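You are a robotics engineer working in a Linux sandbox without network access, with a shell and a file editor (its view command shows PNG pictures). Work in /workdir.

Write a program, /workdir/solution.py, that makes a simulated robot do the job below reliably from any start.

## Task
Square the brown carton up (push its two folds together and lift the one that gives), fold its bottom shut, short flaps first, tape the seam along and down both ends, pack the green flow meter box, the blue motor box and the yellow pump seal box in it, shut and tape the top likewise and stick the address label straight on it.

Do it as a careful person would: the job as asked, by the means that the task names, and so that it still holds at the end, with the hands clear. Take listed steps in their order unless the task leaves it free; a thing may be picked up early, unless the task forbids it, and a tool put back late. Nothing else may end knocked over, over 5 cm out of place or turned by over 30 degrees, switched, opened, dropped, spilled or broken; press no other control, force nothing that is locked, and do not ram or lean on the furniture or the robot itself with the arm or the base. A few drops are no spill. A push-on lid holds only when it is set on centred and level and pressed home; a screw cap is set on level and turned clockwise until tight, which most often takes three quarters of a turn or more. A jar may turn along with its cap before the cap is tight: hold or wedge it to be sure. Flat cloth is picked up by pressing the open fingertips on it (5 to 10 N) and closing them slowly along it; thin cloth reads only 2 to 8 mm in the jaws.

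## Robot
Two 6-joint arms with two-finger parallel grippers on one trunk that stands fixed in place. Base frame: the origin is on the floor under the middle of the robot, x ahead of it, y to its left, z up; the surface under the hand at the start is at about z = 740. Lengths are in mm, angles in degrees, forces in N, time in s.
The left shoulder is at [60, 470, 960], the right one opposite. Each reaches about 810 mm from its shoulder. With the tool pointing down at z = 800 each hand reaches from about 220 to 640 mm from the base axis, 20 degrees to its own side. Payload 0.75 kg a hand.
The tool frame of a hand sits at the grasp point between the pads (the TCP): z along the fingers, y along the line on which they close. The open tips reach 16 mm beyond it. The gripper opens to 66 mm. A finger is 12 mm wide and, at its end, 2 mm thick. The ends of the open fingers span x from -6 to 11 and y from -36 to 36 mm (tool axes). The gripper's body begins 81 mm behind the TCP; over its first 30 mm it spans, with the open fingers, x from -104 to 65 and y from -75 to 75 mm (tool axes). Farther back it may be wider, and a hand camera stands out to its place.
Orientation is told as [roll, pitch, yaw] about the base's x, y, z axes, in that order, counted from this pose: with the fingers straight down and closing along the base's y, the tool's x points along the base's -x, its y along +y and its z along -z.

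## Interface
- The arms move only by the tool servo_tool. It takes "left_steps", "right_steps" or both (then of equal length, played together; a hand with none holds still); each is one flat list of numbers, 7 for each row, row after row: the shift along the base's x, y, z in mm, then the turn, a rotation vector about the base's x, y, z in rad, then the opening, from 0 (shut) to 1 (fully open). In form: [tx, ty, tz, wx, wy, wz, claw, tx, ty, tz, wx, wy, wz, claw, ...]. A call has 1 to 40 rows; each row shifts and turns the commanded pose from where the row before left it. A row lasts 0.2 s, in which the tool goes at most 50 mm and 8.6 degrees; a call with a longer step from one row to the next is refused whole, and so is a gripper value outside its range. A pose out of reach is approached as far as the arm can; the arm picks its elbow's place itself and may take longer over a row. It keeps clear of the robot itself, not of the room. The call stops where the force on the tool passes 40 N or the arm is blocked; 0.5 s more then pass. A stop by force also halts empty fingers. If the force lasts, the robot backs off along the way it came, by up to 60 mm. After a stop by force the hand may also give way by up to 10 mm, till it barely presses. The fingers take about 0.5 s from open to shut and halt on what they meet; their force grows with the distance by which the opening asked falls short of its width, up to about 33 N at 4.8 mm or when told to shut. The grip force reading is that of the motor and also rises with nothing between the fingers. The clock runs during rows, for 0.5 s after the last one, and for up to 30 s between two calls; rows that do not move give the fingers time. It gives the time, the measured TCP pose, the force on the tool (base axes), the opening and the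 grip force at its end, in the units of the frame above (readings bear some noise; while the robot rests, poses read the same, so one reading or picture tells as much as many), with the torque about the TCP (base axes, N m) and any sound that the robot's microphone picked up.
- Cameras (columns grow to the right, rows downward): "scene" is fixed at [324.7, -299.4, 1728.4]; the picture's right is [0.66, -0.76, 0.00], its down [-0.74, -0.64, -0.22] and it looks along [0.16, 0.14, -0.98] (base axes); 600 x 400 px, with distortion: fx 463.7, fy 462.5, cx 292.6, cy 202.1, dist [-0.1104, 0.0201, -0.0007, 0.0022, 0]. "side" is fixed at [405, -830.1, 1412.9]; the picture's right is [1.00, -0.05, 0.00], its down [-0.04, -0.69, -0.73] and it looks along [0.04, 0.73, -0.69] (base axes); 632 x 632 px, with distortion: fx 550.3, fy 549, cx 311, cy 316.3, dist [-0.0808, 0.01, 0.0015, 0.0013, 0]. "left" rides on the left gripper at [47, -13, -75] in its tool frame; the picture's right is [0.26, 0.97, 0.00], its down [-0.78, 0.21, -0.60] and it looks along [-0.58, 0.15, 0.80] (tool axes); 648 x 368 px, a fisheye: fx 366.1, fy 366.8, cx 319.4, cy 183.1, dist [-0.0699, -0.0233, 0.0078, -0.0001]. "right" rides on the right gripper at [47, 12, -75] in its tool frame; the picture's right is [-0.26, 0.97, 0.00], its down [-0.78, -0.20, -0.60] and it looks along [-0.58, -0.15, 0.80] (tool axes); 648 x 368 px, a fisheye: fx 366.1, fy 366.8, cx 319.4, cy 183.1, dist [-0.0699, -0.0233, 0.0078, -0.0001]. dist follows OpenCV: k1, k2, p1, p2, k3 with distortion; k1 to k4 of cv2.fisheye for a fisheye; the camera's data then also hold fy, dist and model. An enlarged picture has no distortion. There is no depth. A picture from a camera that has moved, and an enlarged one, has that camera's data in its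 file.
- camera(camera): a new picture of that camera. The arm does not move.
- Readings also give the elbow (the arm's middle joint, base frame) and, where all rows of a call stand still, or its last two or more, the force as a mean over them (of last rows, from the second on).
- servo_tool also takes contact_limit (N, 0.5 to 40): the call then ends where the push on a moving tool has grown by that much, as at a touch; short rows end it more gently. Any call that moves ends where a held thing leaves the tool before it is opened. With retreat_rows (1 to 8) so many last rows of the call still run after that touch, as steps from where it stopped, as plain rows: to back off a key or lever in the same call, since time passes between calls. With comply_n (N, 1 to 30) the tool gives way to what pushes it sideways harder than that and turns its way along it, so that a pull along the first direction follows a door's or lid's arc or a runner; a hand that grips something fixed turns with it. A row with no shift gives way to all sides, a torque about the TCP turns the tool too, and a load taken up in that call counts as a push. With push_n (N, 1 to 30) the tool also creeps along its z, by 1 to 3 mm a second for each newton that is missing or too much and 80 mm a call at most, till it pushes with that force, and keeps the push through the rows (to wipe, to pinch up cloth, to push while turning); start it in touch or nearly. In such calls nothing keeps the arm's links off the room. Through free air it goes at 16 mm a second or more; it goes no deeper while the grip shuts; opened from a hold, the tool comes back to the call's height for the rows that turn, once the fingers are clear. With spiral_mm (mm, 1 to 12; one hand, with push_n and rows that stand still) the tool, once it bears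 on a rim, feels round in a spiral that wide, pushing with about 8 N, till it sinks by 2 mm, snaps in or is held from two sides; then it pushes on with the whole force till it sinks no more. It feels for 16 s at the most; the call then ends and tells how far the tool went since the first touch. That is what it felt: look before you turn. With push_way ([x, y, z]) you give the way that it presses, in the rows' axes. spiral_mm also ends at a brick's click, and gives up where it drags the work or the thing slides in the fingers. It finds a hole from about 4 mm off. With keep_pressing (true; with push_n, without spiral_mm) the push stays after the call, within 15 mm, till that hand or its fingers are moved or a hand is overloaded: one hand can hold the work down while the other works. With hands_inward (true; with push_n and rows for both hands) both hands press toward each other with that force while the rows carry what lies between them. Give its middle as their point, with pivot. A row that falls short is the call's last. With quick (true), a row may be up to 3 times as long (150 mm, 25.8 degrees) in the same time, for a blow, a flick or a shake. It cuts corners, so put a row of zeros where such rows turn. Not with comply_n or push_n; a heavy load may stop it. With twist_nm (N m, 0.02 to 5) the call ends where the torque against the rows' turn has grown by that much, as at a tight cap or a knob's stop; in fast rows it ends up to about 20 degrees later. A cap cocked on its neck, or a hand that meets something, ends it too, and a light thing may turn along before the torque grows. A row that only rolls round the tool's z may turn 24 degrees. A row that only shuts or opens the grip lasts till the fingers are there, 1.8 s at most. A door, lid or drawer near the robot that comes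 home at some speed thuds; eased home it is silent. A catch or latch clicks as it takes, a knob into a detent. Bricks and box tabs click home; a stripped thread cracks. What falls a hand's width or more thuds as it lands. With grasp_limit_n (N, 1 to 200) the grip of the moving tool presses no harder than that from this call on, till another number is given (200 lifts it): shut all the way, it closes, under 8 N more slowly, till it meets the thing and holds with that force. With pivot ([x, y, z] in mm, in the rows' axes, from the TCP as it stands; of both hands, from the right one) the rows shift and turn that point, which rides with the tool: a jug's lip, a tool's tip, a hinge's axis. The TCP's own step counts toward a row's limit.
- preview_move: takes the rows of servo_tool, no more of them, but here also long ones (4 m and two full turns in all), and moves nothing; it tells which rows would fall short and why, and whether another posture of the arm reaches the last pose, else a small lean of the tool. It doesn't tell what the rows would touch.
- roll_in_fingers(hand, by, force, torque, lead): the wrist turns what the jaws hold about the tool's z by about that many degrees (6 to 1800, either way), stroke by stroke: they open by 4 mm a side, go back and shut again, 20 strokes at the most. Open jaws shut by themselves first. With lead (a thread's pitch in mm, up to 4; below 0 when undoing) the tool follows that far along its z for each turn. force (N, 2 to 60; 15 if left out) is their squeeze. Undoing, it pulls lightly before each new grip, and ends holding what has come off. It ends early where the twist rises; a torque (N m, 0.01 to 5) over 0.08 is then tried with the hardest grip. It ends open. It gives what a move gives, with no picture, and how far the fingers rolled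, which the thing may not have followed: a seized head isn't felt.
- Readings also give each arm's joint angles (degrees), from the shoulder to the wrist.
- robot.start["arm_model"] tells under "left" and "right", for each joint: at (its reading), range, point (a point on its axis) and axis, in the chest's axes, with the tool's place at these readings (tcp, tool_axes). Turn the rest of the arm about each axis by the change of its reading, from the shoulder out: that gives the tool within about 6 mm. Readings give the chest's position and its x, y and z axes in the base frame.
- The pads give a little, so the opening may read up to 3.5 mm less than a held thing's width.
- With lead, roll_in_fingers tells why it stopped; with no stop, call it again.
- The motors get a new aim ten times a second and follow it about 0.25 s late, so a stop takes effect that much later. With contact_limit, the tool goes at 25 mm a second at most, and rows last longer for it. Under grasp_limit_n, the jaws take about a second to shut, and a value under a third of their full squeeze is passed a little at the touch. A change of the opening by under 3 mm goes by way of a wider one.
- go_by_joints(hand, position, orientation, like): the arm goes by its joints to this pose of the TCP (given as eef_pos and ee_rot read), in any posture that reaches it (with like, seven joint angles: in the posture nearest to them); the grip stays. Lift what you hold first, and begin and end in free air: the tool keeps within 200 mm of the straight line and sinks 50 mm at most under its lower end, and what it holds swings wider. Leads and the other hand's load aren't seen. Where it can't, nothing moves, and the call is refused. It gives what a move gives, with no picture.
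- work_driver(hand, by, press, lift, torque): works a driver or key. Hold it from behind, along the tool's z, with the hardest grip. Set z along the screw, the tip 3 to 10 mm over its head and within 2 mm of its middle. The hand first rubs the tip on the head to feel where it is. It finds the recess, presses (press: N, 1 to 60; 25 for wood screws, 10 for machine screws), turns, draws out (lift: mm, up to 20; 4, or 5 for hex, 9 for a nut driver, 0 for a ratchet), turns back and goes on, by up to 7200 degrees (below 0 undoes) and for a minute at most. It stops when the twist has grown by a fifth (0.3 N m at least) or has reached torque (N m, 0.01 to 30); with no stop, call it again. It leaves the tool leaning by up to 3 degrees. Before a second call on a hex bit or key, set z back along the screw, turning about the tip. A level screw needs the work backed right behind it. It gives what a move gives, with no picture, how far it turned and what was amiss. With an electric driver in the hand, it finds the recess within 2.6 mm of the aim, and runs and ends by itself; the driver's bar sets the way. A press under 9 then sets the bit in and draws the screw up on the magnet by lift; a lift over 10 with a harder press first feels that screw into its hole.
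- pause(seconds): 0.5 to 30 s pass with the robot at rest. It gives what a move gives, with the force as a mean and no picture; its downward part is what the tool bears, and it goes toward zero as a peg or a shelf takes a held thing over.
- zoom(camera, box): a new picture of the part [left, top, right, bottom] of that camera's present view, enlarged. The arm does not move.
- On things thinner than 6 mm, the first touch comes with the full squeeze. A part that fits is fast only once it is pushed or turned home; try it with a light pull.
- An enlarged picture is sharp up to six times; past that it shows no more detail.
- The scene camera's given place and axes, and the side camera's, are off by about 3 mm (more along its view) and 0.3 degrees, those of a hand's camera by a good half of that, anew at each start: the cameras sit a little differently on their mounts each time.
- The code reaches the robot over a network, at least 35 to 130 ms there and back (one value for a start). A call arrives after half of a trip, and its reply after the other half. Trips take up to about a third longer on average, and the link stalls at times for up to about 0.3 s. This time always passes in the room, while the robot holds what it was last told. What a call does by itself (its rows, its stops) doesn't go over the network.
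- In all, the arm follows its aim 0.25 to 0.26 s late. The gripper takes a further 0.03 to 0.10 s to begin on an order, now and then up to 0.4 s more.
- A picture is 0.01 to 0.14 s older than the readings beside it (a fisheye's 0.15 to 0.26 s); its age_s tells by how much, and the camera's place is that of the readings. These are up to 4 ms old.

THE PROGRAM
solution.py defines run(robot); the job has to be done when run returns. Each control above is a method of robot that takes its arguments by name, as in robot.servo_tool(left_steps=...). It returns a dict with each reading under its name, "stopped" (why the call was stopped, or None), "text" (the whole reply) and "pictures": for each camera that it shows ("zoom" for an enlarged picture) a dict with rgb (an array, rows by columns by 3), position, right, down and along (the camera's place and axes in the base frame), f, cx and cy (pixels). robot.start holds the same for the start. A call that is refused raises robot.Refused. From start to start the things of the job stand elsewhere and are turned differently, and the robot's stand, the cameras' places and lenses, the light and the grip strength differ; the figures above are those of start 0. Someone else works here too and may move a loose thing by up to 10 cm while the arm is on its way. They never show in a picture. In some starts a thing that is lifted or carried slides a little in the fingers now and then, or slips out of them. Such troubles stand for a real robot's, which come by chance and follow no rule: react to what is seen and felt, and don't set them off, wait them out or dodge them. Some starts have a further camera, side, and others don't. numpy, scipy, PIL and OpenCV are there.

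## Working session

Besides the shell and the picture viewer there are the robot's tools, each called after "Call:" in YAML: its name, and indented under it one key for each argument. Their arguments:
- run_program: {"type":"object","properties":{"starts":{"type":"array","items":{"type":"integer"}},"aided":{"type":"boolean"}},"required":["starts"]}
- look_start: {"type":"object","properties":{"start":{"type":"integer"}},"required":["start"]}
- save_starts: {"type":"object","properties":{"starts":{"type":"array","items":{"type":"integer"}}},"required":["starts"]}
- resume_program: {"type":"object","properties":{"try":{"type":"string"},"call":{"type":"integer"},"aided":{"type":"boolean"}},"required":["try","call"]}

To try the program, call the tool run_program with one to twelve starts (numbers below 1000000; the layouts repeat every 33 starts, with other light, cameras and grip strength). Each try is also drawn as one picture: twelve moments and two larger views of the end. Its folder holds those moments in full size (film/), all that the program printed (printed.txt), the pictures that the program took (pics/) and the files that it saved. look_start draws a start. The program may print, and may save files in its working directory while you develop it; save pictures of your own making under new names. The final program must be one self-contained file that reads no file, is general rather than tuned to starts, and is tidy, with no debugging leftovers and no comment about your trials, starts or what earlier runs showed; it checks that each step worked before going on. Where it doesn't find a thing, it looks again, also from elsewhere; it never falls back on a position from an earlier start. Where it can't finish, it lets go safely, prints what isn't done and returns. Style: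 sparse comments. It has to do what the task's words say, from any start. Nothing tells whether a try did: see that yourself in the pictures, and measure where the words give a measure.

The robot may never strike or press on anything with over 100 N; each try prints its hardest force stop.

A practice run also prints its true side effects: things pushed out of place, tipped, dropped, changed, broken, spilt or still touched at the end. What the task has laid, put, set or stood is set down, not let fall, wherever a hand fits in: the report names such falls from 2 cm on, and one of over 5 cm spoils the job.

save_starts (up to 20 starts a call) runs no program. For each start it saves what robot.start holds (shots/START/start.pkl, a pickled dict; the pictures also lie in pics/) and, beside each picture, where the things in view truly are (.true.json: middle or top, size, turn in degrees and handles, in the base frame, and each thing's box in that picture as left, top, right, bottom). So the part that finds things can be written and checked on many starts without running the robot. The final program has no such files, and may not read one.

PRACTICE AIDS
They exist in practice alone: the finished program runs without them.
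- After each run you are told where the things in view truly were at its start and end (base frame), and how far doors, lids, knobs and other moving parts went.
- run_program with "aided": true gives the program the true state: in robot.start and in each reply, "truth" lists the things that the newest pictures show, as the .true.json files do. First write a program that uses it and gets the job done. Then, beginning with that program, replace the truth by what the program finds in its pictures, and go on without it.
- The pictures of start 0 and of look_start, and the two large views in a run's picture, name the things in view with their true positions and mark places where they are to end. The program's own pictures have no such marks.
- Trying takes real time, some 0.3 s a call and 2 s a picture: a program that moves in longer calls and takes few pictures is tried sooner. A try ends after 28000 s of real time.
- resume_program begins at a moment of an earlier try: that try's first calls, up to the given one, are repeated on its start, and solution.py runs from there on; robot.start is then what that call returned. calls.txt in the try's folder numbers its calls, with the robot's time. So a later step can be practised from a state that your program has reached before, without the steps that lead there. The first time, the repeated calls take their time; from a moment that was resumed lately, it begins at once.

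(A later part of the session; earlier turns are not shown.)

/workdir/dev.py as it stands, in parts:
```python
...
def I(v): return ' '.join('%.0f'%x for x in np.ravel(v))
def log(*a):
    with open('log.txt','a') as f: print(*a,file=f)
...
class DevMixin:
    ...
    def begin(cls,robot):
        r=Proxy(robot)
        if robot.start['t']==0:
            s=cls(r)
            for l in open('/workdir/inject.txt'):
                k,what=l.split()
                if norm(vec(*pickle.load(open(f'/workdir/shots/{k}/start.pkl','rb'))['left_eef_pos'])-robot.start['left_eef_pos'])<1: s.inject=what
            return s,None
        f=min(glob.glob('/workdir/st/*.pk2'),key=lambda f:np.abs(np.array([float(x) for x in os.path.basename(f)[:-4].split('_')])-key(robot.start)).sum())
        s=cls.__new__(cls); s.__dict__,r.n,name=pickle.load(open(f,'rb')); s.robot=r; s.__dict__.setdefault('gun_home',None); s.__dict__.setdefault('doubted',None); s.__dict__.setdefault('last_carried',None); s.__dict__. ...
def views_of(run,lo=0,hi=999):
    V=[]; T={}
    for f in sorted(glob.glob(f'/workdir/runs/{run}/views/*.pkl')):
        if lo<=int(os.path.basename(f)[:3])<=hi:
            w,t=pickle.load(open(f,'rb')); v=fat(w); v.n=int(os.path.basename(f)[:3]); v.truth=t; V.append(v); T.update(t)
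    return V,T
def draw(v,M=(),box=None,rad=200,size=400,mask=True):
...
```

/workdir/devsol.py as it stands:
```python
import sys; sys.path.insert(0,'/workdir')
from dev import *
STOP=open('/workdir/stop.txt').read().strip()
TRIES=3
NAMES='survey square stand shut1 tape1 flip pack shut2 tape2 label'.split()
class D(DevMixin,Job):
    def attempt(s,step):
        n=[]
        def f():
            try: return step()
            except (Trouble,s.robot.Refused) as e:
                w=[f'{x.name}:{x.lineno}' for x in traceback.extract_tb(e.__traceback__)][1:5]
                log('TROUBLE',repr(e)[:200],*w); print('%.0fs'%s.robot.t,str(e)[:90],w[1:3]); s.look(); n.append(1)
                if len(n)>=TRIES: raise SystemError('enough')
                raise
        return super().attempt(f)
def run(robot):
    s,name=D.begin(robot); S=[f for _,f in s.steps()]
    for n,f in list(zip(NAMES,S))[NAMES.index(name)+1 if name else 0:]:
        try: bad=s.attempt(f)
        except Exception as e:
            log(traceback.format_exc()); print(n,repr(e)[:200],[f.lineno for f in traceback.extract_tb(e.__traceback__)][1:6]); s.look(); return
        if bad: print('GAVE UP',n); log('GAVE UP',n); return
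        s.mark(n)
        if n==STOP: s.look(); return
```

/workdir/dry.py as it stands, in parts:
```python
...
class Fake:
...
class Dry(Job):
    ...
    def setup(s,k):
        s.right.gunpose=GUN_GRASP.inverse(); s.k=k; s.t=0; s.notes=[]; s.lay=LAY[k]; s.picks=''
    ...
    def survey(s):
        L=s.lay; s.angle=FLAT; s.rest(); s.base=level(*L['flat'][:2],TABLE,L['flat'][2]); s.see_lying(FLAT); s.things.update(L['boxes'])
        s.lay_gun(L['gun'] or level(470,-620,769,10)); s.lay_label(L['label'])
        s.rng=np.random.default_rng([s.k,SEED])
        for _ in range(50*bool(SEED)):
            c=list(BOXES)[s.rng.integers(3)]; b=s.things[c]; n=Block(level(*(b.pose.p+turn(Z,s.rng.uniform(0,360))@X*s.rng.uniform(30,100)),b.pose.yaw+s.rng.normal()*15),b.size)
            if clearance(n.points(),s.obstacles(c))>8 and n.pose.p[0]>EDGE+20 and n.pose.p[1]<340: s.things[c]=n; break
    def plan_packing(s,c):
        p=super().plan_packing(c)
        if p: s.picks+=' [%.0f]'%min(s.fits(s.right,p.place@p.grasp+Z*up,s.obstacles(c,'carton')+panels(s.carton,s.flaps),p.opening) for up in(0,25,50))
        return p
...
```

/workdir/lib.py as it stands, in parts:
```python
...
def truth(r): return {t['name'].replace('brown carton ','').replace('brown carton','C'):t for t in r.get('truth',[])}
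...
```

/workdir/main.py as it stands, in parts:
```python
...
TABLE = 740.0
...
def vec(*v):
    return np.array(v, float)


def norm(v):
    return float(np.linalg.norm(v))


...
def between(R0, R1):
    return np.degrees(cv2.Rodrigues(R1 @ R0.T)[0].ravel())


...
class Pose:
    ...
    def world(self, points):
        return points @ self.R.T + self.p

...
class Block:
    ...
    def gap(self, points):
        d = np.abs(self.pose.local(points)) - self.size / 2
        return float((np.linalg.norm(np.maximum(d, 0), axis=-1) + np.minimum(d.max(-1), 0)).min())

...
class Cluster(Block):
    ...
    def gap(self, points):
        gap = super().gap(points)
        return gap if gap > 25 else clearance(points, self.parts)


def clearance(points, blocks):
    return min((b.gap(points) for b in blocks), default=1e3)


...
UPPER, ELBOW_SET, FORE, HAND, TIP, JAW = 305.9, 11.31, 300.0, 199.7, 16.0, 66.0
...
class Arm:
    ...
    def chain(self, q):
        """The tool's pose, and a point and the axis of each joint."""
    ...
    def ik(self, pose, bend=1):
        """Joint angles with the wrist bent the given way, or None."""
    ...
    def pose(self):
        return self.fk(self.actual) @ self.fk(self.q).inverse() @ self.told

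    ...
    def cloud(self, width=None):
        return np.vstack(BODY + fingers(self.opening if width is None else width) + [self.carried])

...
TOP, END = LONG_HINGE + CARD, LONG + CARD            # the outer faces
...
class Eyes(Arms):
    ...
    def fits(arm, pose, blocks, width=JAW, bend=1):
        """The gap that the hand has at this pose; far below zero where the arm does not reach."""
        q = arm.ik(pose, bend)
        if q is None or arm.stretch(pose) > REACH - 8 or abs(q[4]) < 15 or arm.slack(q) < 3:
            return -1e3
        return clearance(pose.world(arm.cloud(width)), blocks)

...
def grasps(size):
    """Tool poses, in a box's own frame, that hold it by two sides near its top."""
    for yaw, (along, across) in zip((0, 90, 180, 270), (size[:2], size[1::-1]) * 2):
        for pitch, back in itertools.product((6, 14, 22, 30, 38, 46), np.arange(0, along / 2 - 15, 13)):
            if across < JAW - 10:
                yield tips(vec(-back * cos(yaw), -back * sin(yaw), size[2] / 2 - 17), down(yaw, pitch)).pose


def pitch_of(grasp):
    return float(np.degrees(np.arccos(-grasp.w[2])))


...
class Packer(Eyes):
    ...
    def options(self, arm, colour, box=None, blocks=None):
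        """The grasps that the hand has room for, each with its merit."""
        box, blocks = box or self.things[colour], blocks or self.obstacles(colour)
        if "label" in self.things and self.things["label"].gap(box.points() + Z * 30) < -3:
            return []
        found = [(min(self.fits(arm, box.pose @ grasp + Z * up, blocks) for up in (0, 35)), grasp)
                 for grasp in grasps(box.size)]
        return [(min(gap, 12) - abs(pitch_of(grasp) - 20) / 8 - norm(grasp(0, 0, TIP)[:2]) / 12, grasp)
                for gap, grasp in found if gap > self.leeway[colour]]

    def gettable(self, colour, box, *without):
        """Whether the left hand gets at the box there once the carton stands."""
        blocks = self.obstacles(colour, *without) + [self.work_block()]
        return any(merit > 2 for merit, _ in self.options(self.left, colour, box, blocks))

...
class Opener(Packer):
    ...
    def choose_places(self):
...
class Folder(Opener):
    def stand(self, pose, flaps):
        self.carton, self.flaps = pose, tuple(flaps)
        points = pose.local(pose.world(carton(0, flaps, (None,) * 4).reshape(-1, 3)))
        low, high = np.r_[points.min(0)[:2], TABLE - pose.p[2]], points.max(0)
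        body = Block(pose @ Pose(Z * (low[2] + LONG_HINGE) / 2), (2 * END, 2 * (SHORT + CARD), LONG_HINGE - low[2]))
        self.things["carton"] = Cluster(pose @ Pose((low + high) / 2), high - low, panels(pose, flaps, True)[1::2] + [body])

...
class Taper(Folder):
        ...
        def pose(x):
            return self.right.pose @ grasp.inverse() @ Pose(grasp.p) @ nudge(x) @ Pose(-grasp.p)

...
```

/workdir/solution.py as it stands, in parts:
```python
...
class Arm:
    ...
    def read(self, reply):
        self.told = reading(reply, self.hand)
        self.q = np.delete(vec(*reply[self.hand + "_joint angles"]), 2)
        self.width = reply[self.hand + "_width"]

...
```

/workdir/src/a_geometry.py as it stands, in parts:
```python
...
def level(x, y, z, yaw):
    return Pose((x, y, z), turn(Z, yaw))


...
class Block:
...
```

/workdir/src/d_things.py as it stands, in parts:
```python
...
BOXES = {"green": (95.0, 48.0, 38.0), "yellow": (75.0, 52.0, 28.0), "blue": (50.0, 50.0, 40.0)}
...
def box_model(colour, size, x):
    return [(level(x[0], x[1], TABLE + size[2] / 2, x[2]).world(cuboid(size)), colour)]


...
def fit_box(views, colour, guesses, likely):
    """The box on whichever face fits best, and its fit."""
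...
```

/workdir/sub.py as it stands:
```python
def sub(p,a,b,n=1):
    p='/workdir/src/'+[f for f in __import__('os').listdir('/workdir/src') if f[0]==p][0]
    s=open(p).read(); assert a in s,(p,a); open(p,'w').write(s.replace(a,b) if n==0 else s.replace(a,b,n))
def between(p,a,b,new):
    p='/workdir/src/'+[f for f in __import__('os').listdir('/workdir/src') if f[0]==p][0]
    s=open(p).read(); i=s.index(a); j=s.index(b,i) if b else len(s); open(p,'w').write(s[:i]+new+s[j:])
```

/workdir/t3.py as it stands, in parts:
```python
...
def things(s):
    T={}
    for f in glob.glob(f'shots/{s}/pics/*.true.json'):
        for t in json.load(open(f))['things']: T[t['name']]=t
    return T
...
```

```bash
cd /workdir && cat > t76.py <<'EOF'
from dev import *
V,T=views_of('094_start240',312,326)
print([(v.n,v.name) for v in V])
for v in V:
    g=v.truth.get('green flow meter box'); print(v.n,v.name,g and (I(g['centre']),g['yaw']))
g=T['green flow meter box']; B=Block(level(*g['centre'],g['yaw']),BOXES['green'])
ims=[]
for v in V:
    if v.n in(314,315,317,318,319,324,325,326):
        b,f=fit_box([v],'green',[(*B.pose.p[:2],B.pose.yaw)],B.size); print(v.n,v.name,I(b.pose.p),'%.0f'%b.pose.yaw,b.size,'%.2f %.0f'%f[1:])
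        ims.append(draw(v,box_model('green',b.size,(*b.pose.p[:2],b.pose.yaw)),box=B.pose.p,rad=160,size=360))
cv2.imwrite('v/s.png',np.vstack([np.hstack(ims[:4]),np.hstack(ims[4:8])]))
EOF
./py t76.py; sed -n '/def packing_move/,$p' src/f_boxes.py; grep -n "def panels" -A22 src/d_things.py; grep -n "class Cluster" -A14 src/a_geometry.py; grep -n "^32[3-9]\|^33[0-2]" runs/094_start240/calls.txt | cut -c1-200
```

```text
[(312, 'scene'), (313, 'side'), (314, 'scene'), (315, 'side'), (317, 'scene'), (318, 'side'), (319, 'right'), (321, 'scene'), (322, 'side'), (324, 'scene'), (325, 'side'), (326, 'right')]
312 scene ('399 135 759', 40.0)
313 side ('399 135 759', 40.0)
314 scene ('399 135 759', 40.0)
315 side ('399 135 759', 40.0)
317 scene ('399 135 759', 40.0)
318 side ('399 135 759', 40.0)
319 right ('399 135 759', 40.0)
321 scene ('399 135 759', 40.0)
322 side ('399 135 759', 40.0)
324 scene ('399 135 759', 40.0)
325 side ('399 135 759', 40.0)
326 right ('399 135 759', 40.0)
314 scene 399 135 759 40 [95. 48. 38.] 0.00 0
315 side 402 144 759 40 [95. 48. 38.] 0.81 449
317 scene 399 135 759 40 [95. 48. 38.] 0.00 0
318 side 401 144 759 40 [95. 48. 38.] 0.92 255
319 right 393 133 759 40 [95. 48. 38.] 1.00 119
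324 scene 399 135 759 40 [95. 48. 38.] 0.00 0
325 side 401 144 759 40 [95. 48. 38.] 0.92 255
326 right 393 133 759 40 [95. 48. 38.] 1.00 116
    def packing_move(self, colour):
        """What to carry next, and how, to get this box into the carton; None if there is no way."""
        zones = [self.work_block()]
        plan = self.plan_packing(colour)
        if plan:
            return colour, plan, 190
        plan = self.plan_parking(colour, zones, for_right=True)
        if plan and norm((plan.place.p - self.things[colour].pose.p)[:2]) + abs(wrap(
                plan.place.yaw - self.things[colour].pose.yaw, 180)) > 12:
            return colour, plan
        hemmed = [] if self.options(self.left, colour) else [Block(self.things[colour].pose, (220, 220, 100))]
        return self.first_parking(zones + [SHARED] + hemmed, colour)[1]

    def pack(self):
        """The boxes in their order, unless a later one has to go first to make room."""
        order = list(SLOTS)
        for _ in range(18):
            views = self.look()
            for colour in BOXES:
                if not self.packed(colour) or colour == self.last_carried:
                    self.see_box(colour, views)
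            order = [colour for colour in dict.fromkeys(order + list(SLOTS)) if not self.packed(colour)]
            if not order:
                return
            move = self.packing_move(order[0])
            if move:
                self.carry(*move)
            elif self.options(self.left, order[0]) or not self.pull(order[0]):
                order = order[1:] + order[:1]
        raise Trouble("the boxes do not get into the carton")
35:def panels(pose, flaps, inward=False):
36-    """The walls and upper flaps as blocks, thickened away from the side on which the hand is."""
37-    blocks = []
38-    for quad in pose.world(carton(0, flaps, (None,) * 4)):
39-        along, up = quad[1] - quad[0], quad[3] - quad[0]
40-        R = axes(np.cross(along, up), up)
41-        blocks.append(Block(Pose(quad.mean(0) - R[:, 2] * (-20 if inward else 20 - CARD), R), (norm(along), norm(up), 40)))
42-    return blocks
43-
44-
45-def lying(base, angle):
46-    """The middle of a carton that lies on the wall whose middle is over base, its bottom flaps toward -v."""
47-    return base @ Pose((SHORT * cos(angle), 0, CARD + SHORT * sin(angle)), turn(X, 90))
48-
49-
50-def disc(middle, radius, height):
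51-    ring = vec(*[(cos(a), sin(a), 0) for a in range(0, 361, 20)]) * radius + middle
52-    up = Z * height / 2
53-    sides = [(a - up, b - up, b + up, a + up) for a, b in zip(ring, ring[1:])]
54-    return vec(*sides, *[(middle + s, *(ring[i:i + 3] + s)) for i in range(0, 18, 2) for s in (up, -up)])
55-
56-
57-WEB = vec([[84, 32, -25], [131, -56, -25], [131, -56, 25], [84, 32, 25]])
145:class Cluster(Block):
146-    """Blocks that lie within a bounding one."""
147-
148-    def __init__(self, pose, size, parts):
149-        super().__init__(pose, size)
150-        self.parts = parts
151-
152-    def gap(self, points):
153-        gap = super().gap(points)
154-        return gap if gap > 25 else clearance(points, self.parts)
155-
156-
157-def clearance(points, blocks):
158-    return min((b.gap(points) for b in blocks), default=1e3)
159-
323:323 505.6 s servo_tool
324:324 505.6 s camera
325:325 505.8 s camera
326:326 505.9 s camera
327:327 508.2 s servo_tool
328:328 509.0 s servo_tool
329:329 509.8 s servo_tool
330:330 510.8 s servo_tool
331:331 512.0 s servo_tool
332:332 513.2 s servo_tool
```

View /workdir/v/s.png

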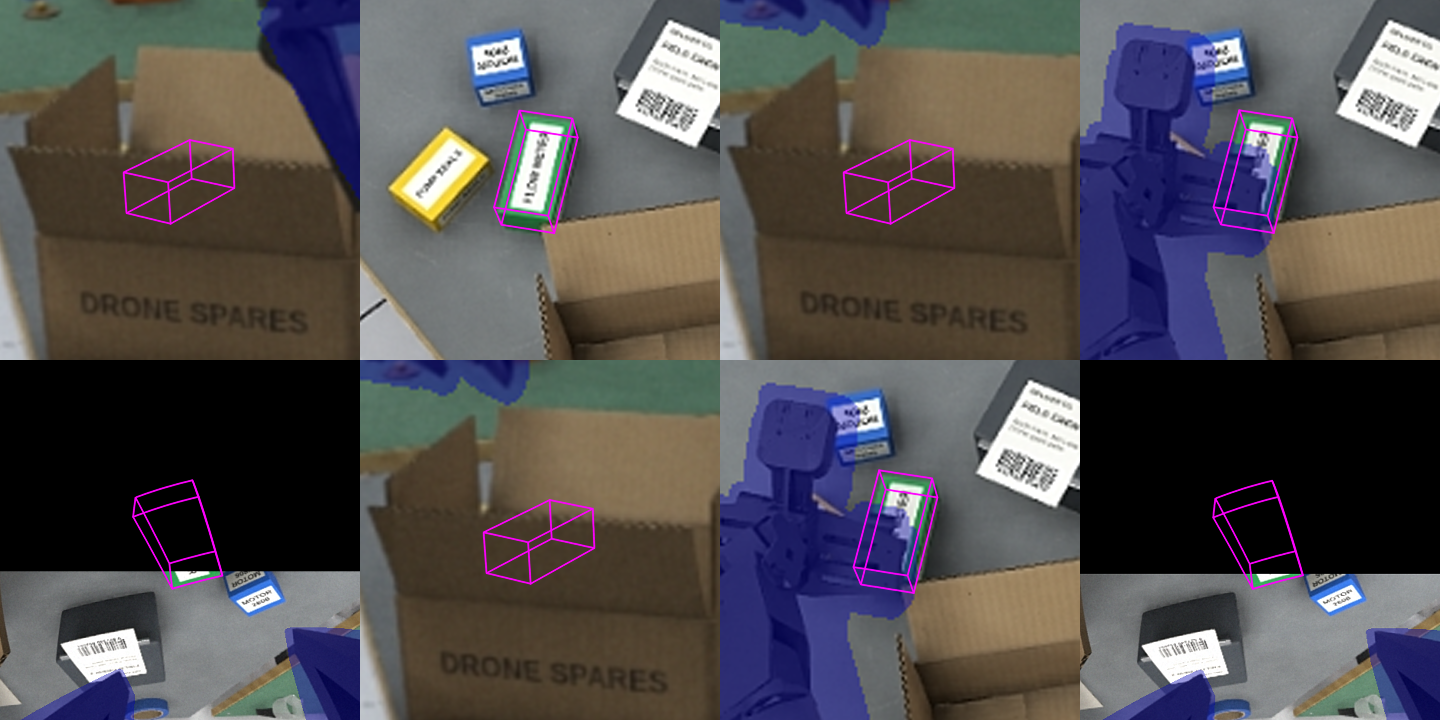

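```bash
cd /workdir && cat > t77.py <<'EOF'
from dry import *
s=Dry(Fake(9)); s.setup(9); s.survey(); s.choose_places()
V,T=views_of('094_start240',312,326)
for c,n in (('green','green flow meter box'),('blue','blue motor box'),('yellow','yellow pump seal box')):
    s.things[c]=Block(level(*np.array(T[n]['centre'])+(3,9,0),T[n]['yaw']),BOXES[c])
s.stand(level(377,-125,TABLE+TOP,-31),(-29,1,-25,0))
p=s.plan_packing('green'); pose=s.things['green'].pose@p.grasp; print(I(pose.p),pitch_of(p.grasp))
print([round(s.things['carton'].gap((pose+Z*up).world(s.right.cloud(JAW)))) for up in range(0,160,10)])
q=s.right.ik(pose); _,J,_=s.right.chain(q); F=np.linspace(J[2],J[3],12); print(I(J[2]),I(J[3]),s.things['carton'].gap(F))
EOF
./py t77.py; sed -n 80,140p dry.py
```

```text
384 129 774 38.00000000000001
[22, 21, 16, 11, 6, 1, -4, -6, 3, 10, 9, 16, 25, 27, 31, 29]
179 -202 1048 290 50 931 56.224021811727944
        if SEED: b=s.things[c]; s.things[c]=Block(level(*(b.pose.p+s.rng.normal(size=3)*(3,3,0)),b.pose.yaw+s.rng.normal()*3),b.size)
    def roll_over(s):
        super().roll_over()
        if SEED: s.stand(level(*(s.carton.p+s.rng.normal(size=3)*(6,6,0)),s.carton.yaw+s.rng.normal()*2),s.flaps)
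    def move(s,left=None,right=None,**o):
        for a,w in zip(s.both,(left,right)):
            for x in (w if isinstance(w,list) else [w] if w else []):
                if a.stretch(x.pose)>REACH+10: s.notes.append(f'{s.caller()} {a.hand} stretch {a.stretch(x.pose):.0f}')
        return super().move(left,right,**o)
    def slide(s,w,f):
        s.picks+=' slide'+''.join(h[0] for h in w); super().slide(w,f)
    def dragx(s):
        s.picks+=' drag'; super().drag()
if __name__=='__main__':
    ks=[int(a) for a in sys.argv[1:]] or range(33); Dry.verbose=bool(os.environ.get('V'))
    for k in ks:
        s=Dry(Fake(k)); s.setup(k); t0=time.time(); end='ok'
        for name,step in s.steps():
            try: step()
            except Trouble as e: end=f'{name}: {e} @ {traceback.extract_tb(e.__traceback__)[1].name}:{[f.lineno for f in traceback.extract_tb(e.__traceback__)[1:4]]}'; break
        op=getattr(s,'opening_place',s.base)
        print(k,f'{s.t:.0f}s',I([*op.p[:2],op.yaw]),s.picks[:150],'=>',end); 
        for n in list(dict.fromkeys(s.notes))[:int(os.environ.get('N',8))]: print('     ',n)
```

```bash
cd /workdir && nproc && cat > e5.py <<'EOF'
from sub import *
between('f','        found = [(min(self.fits(arm, box.pose @ grasp + Z * up, blocks) for up in (0, 35)), grasp)','    def gettable','''        way_down, found = [arm.cloud(JAW), vec(60, 85, 110)[:, None, None] * Z], []
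        for grasp in grasps(box.size):
            pose = box.pose @ grasp
            gap = min(self.fits(arm, pose + Z * up, blocks) for up in (0, 35))
            if gap > self.leeway[colour]:
                found.append((min(gap, clearance(pose.world(way_down[0]) + way_down[1], blocks) - 4), grasp))
        return [(min(gap, 12) - abs(pitch_of(grasp) - 20) / 8 - norm(grasp(0, 0, TIP)[:2]) / 12, grasp)
                for gap, grasp in found if gap > self.leeway[colour]]

''')
sub('f','way_down, found = [arm.cloud(JAW), vec(60, 85, 110)[:, None, None] * Z], []','hand, above, found = arm.cloud(JAW), vec(60, 85, 110)[:, None, None] * Z, []')
sub('f','pose.world(way_down[0]) + way_down[1]','pose.world(hand) + above')
sub('f','"""The grasps that the hand has room for, each with its merit."""','"""The grasps that the hand has room for, on its way down too, each with its merit."""')
EOF
cp main.py main_094b.py; ./py e5.py && ./mk && ./py t77.py; 
(time (for r in "0 1 2 3 4 5 6 7 8" "9 10 11 12 13 14 15 16" "17 18 19 20 21 22 23 24" "25 26 27 28 29 30 31 32"; do N=0 timeout 500 ./py dry.py $r > /tmp/dry_${r%% *}.txt 2>&1 & done; wait)) 2>&1 | grep real; cat /tmp/dry_0.txt /tmp/dry_9.txt /tmp/dry_17.txt /tmp/dry_25.txt | cut -c1-200
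```

```text
2
real	5m7.741s
0 826s 420 -180 -90  Lg22>423,170 Ly22>315,278 slider Lb38>531,242 slidelr Lg30>333,152 [10] Rg22>454,-110 Lb22>333,152 [8] Rb30>383,-69 Ly22>333,152 [2] Ry30>407,-172 => ok
1 818s 420 -180 -100  Lg22>333,152 Ly30>441,134 Rb22>459,26 Lb22>477,224 slidelr [10] Rg22>454,-110 Lb22>333,152 [8] Rb30>383,-69 Ly22>333,152 [2] Ry30>407,-172 => ok
2 829s 420 -165 -100  Ly22>315,278 Lb22>549,242 slidelr slidelr Lg22>333,152 [10] Rg22>454,-110 Lb22>333,152 [8] Rb30>383,-69 Ly22>333,152 [2] Ry30>407,-172 => ok
3 797s 420 -165 -100  slidel Ly22>459,278 slidelr Lg22>315,152 [10] Rg22>454,-110 Lb22>333,152 [8] Rb30>383,-69 Ly22>333,152 [2] Ry30>407,-172 => ok
4 805s 420 -150 -80  Ly30>441,134 Lb22>423,242 Rg38>315,170 slider slidelr [10] Rg22>439,-120 Lb22>351,152 [8] Rb30>368,-79 Ly22>315,170 [2] Ry30>392,-182 => ok
5 774s 420 -210 -90  Ry22>369,8 Ly14>441,260 slidelr [10] Rg22>454,-110 Lb22>333,152 [8] Rb30>383,-69 Ly22>333,152 [2] Ry30>407,-172 => ok
6 792s 420 -150 -90  Ly22>441,170 slidel Rb30>495,44 slidelr [9] Rg30>454,-110 Lb22>333,152 [8] Rb30>383,-69 Ly22>333,152 [2] Ry30>407,-172 => ok
7 764s 436 -91 -94  Ly22>531,134 Lb22>441,80 Lg14>333,152 [10] Rg22>454,-110 Lb22>333,152 [8] Rb30>383,-69 Ly22>333,152 [2] Ry30>407,-172 => ok
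8 825s 420 -150 -90  Lg22>351,242 Ly22>549,296 Rb38>495,44 slidelr Lg22>333,152 [10] Rg22>454,-110 Lb22>333,152 [8] Rb30>383,-69 Ly22>333,152 [2] Ry30>407,-172 => ok
9 826s 420 -210 -90  Lg22>405,116 Lb22>459,206 slidelr Ly22>333,278 Lg6>315,152 [10] Rg22>439,-110 Lb22>315,152 [8] Rb30>368,-69 Ly22>315,170 [2] Ry30>392,-172 => ok
10 801s 420 -150 -100  Lg22>315,134 Ry30>477,62 Ly6>477,296 slidelr [10] Rg22>454,-110 Lb22>333,152 [8] Rb30>383,-69 Ly22>333,152 [2] Ry30>407,-172 => ok
11 771s 420 -150 -90  Lg22>333,152 Lb22>495,62 slidelr [10] Rg22>454,-110 Lb22>333,152 [8] Rb30>383,-69 Ly22>333,152 [2] Ry30>407,-172 => ok
12 810s 420 0 -90  Lb22>477,188 slidel Ly30>531,332 slidelr Lg22>333,152 [10] Rg22>454,-110 Lb22>333,152 [8] Rb30>383,-69 Ly38>333,152 [2] Ry30>407,-172 => ok
13 765s 420 -135 -90  Lb22>333,278 slidelr Lg22>333,152 [10] Rg22>454,-110 Lb22>333,152 [8] Rb30>383,-69 Ly22>333,152 [2] Ry30>407,-172 => ok
14 830s 420 -195 -90  Ly22>441,116 slidel Rg22>495,26 slidelr Lb22>315,278 Lg22>333,152 [10] Rg22>439,-120 Lb22>315,170 [8] Rb30>368,-79 Ly22>315,170 [2] Ry30>392,-182 => ok
15 776s 420 -150 -100  Lg22>333,152 Ly22>495,152 slidelr [10] Rg22>454,-110 Lb22>333,152 [8] Rb30>383,-69 Ly22>333,152 [2] Ry30>407,-172 => ok
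16 807s 420 -150 -90  Ly46>477,134 Lb22>495,44 slidelr Lg22>333,152 [10] Rg22>454,-110 Lb30>333,152 [8] Rb30>383,-69 Ly22>333,152 [2] Ry30>407,-172 => ok
17 843s 420 -150 -90  Lg22>405,278 Lb22>477,62 slider slidelr Ly14>315,278 Lg30>333,152 [10] Rg22>454,-110 Lb22>333,152 [8] Rb30>383,-69 Ly22>333,152 [2] Ry30>407,-172 => ok
18 821s 420 -180 -100  Lb22>387,260 Ry38>459,8 Ly14>531,278 slidelr slidelr [10] Rg22>454,-110 Lb22>333,152 [8] Rb30>383,-69 Ly22>333,152 [2] Ry30>407,-172 => ok
19 824s 419 -180 -79  Lb22>441,134 Rg22>315,152 Ry22>441,26 Ly22>531,188 slider [10] Rg22>439,-110 Lb22>315,152 [8] Rb30>368,-69 Ly22>315,170 [2] Ry30>392,-172 => ok
20 761s 420 -135 -90  Lg22>333,152 slidelr [10] Rg22>454,-110 Lb22>333,152 [8] Rb30>383,-69 Ly30>333,152 [2] Ry30>407,-172 => ok
21 847s 390 -180 -80  Lb30>459,170 slidel Lg22>369,278 slider slidelr Ly22>459,278 Lg22>333,152 [10] Rg22>454,-110 Lb22>333,152 [8] Rb30>383,-69 Ly22>333,152 [2] Ry30>407, => ok
22 830s 420 -210 -90  Lg14>315,152 Lb22>441,152 Ry22>441,8 Ly6>513,224 slidelr [10] Rg22>439,-110 Lb22>315,152 [8] Rb30>368,-69 Ly22>315,170 [2] Ry30>392,-172 => ok
23 768s 420 -150 -90  Lb22>441,224 slidelr Lg22>315,134 [10] Rg22>454,-110 Lb22>315,134 [8] Rb22>383,-69 Ly22>333,152 [2] Ry30>407,-172 => ok
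24 756s 420 -210 -90  Ly22>423,260 slidelr Lg22>315,170 [10] Rg22>454,-110 [8] Rb22>383,-69 Ly22>333,152 [2] Ry30>407,-172 => ok
25 776s 420 -150 -100  Lg22>333,152 Ly22>423,260 slidelr [10] Rg22>454,-110 Lb22>333,152 [8] Rb30>383,-69 Ly22>333,152 [2] Ry30>407,-172 => ok
26 808s 390 -180 -80  Lb22>459,188 slider Ly22>567,206 slidelr Lg22>333,152 [10] Rg22>454,-110 Lb22>333,152 [8] Rb30>383,-69 Ly22>333,152 [2] Ry30>407,-172 => ok
27 744s 420 -150 -90  slidelr Lg22>315,152 [10] Rg22>454,-110 Lb14>333,152 [8] Rb30>383,-69 Ly6>333,152 [2] Ry30>407,-172 => ok
28 776s 414 -150 -86  Ly22>477,134 slider Lg22>333,152 [10] Rg22>454,-110 Lb22>333,152 [8] Rb30>383,-69 Ly22>333,152 [2] Ry30>407,-172 => ok
29 800s 405 -195 -90  Ly6>423,260 Lb22>315,278 slidel slidelr Lg22>333,152 [10] Rg22>454,-110 Lb22>333,152 [8] Rb30>383,-69 Ly22>333,152 [2] Ry30>407,-172 => ok
30 807s 420 -150 -90  Ly22>459,152 Lb38>531,224 slidelr Lg22>333,152 [10] Rg22>454,-110 Lb22>333,152 [8] Rb30>383,-69 Ly22>333,152 [2] Ry30>407,-172 => ok
31 800s 420 -90 -90  Ly14>495,278 Lb22>477,98 slidelr Lg22>333,152 [10] Rg22>454,-110 Lb22>333,152 [8] Rb30>383,-69 Ly22>333,152 [2] Ry30>407,-172 => ok
32 809s 420 -150 -90  Ly22>441,278 slidel slidelr Lb22>315,278 Lg22>333,152 [10] Rg22>454,-110 Lb22>333,152 [8] Rb30>383,-69 Ly22>333,152 [2] Ry30>407,-172 => okTraceback (most recent call last):
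  File "/workdir/t77.py", line 7, in <module>
    p=s.plan_packing('green'); pose=s.things['green'].pose@p.grasp; print(I(pose.p),pitch_of(p.grasp))
                                                           ^^^^^^^
AttributeError: 'NoneType' object has no attribute 'grasp'
```

```bash
cd /workdir && python3 - <<'EOF'
s=open('dev.py').read()
s=s.replace("""            s=cls(r)
""","""            s=cls(r)
            mode=dict(l.split() for l in open('/workdir/cams.txt')).get(os.getcwd().split('start')[-1])
            if mode:
                del s.mounts[(min if mode=='steep' else max)(('scene','side'),key=lambda n:robot.start['pictures'][n]['position'][2])]
                log('CAMS',mode,list(s.mounts))
""")
open('dev.py','w').write(s)
EOF
printf '%s steep\n' 256 259 261 264 269 272 > cams.txt; printf '%s flat\n' 257 260 267 270 277 >> cams.txt; cp devsol.py solution.py
```

```text
(no output)
```

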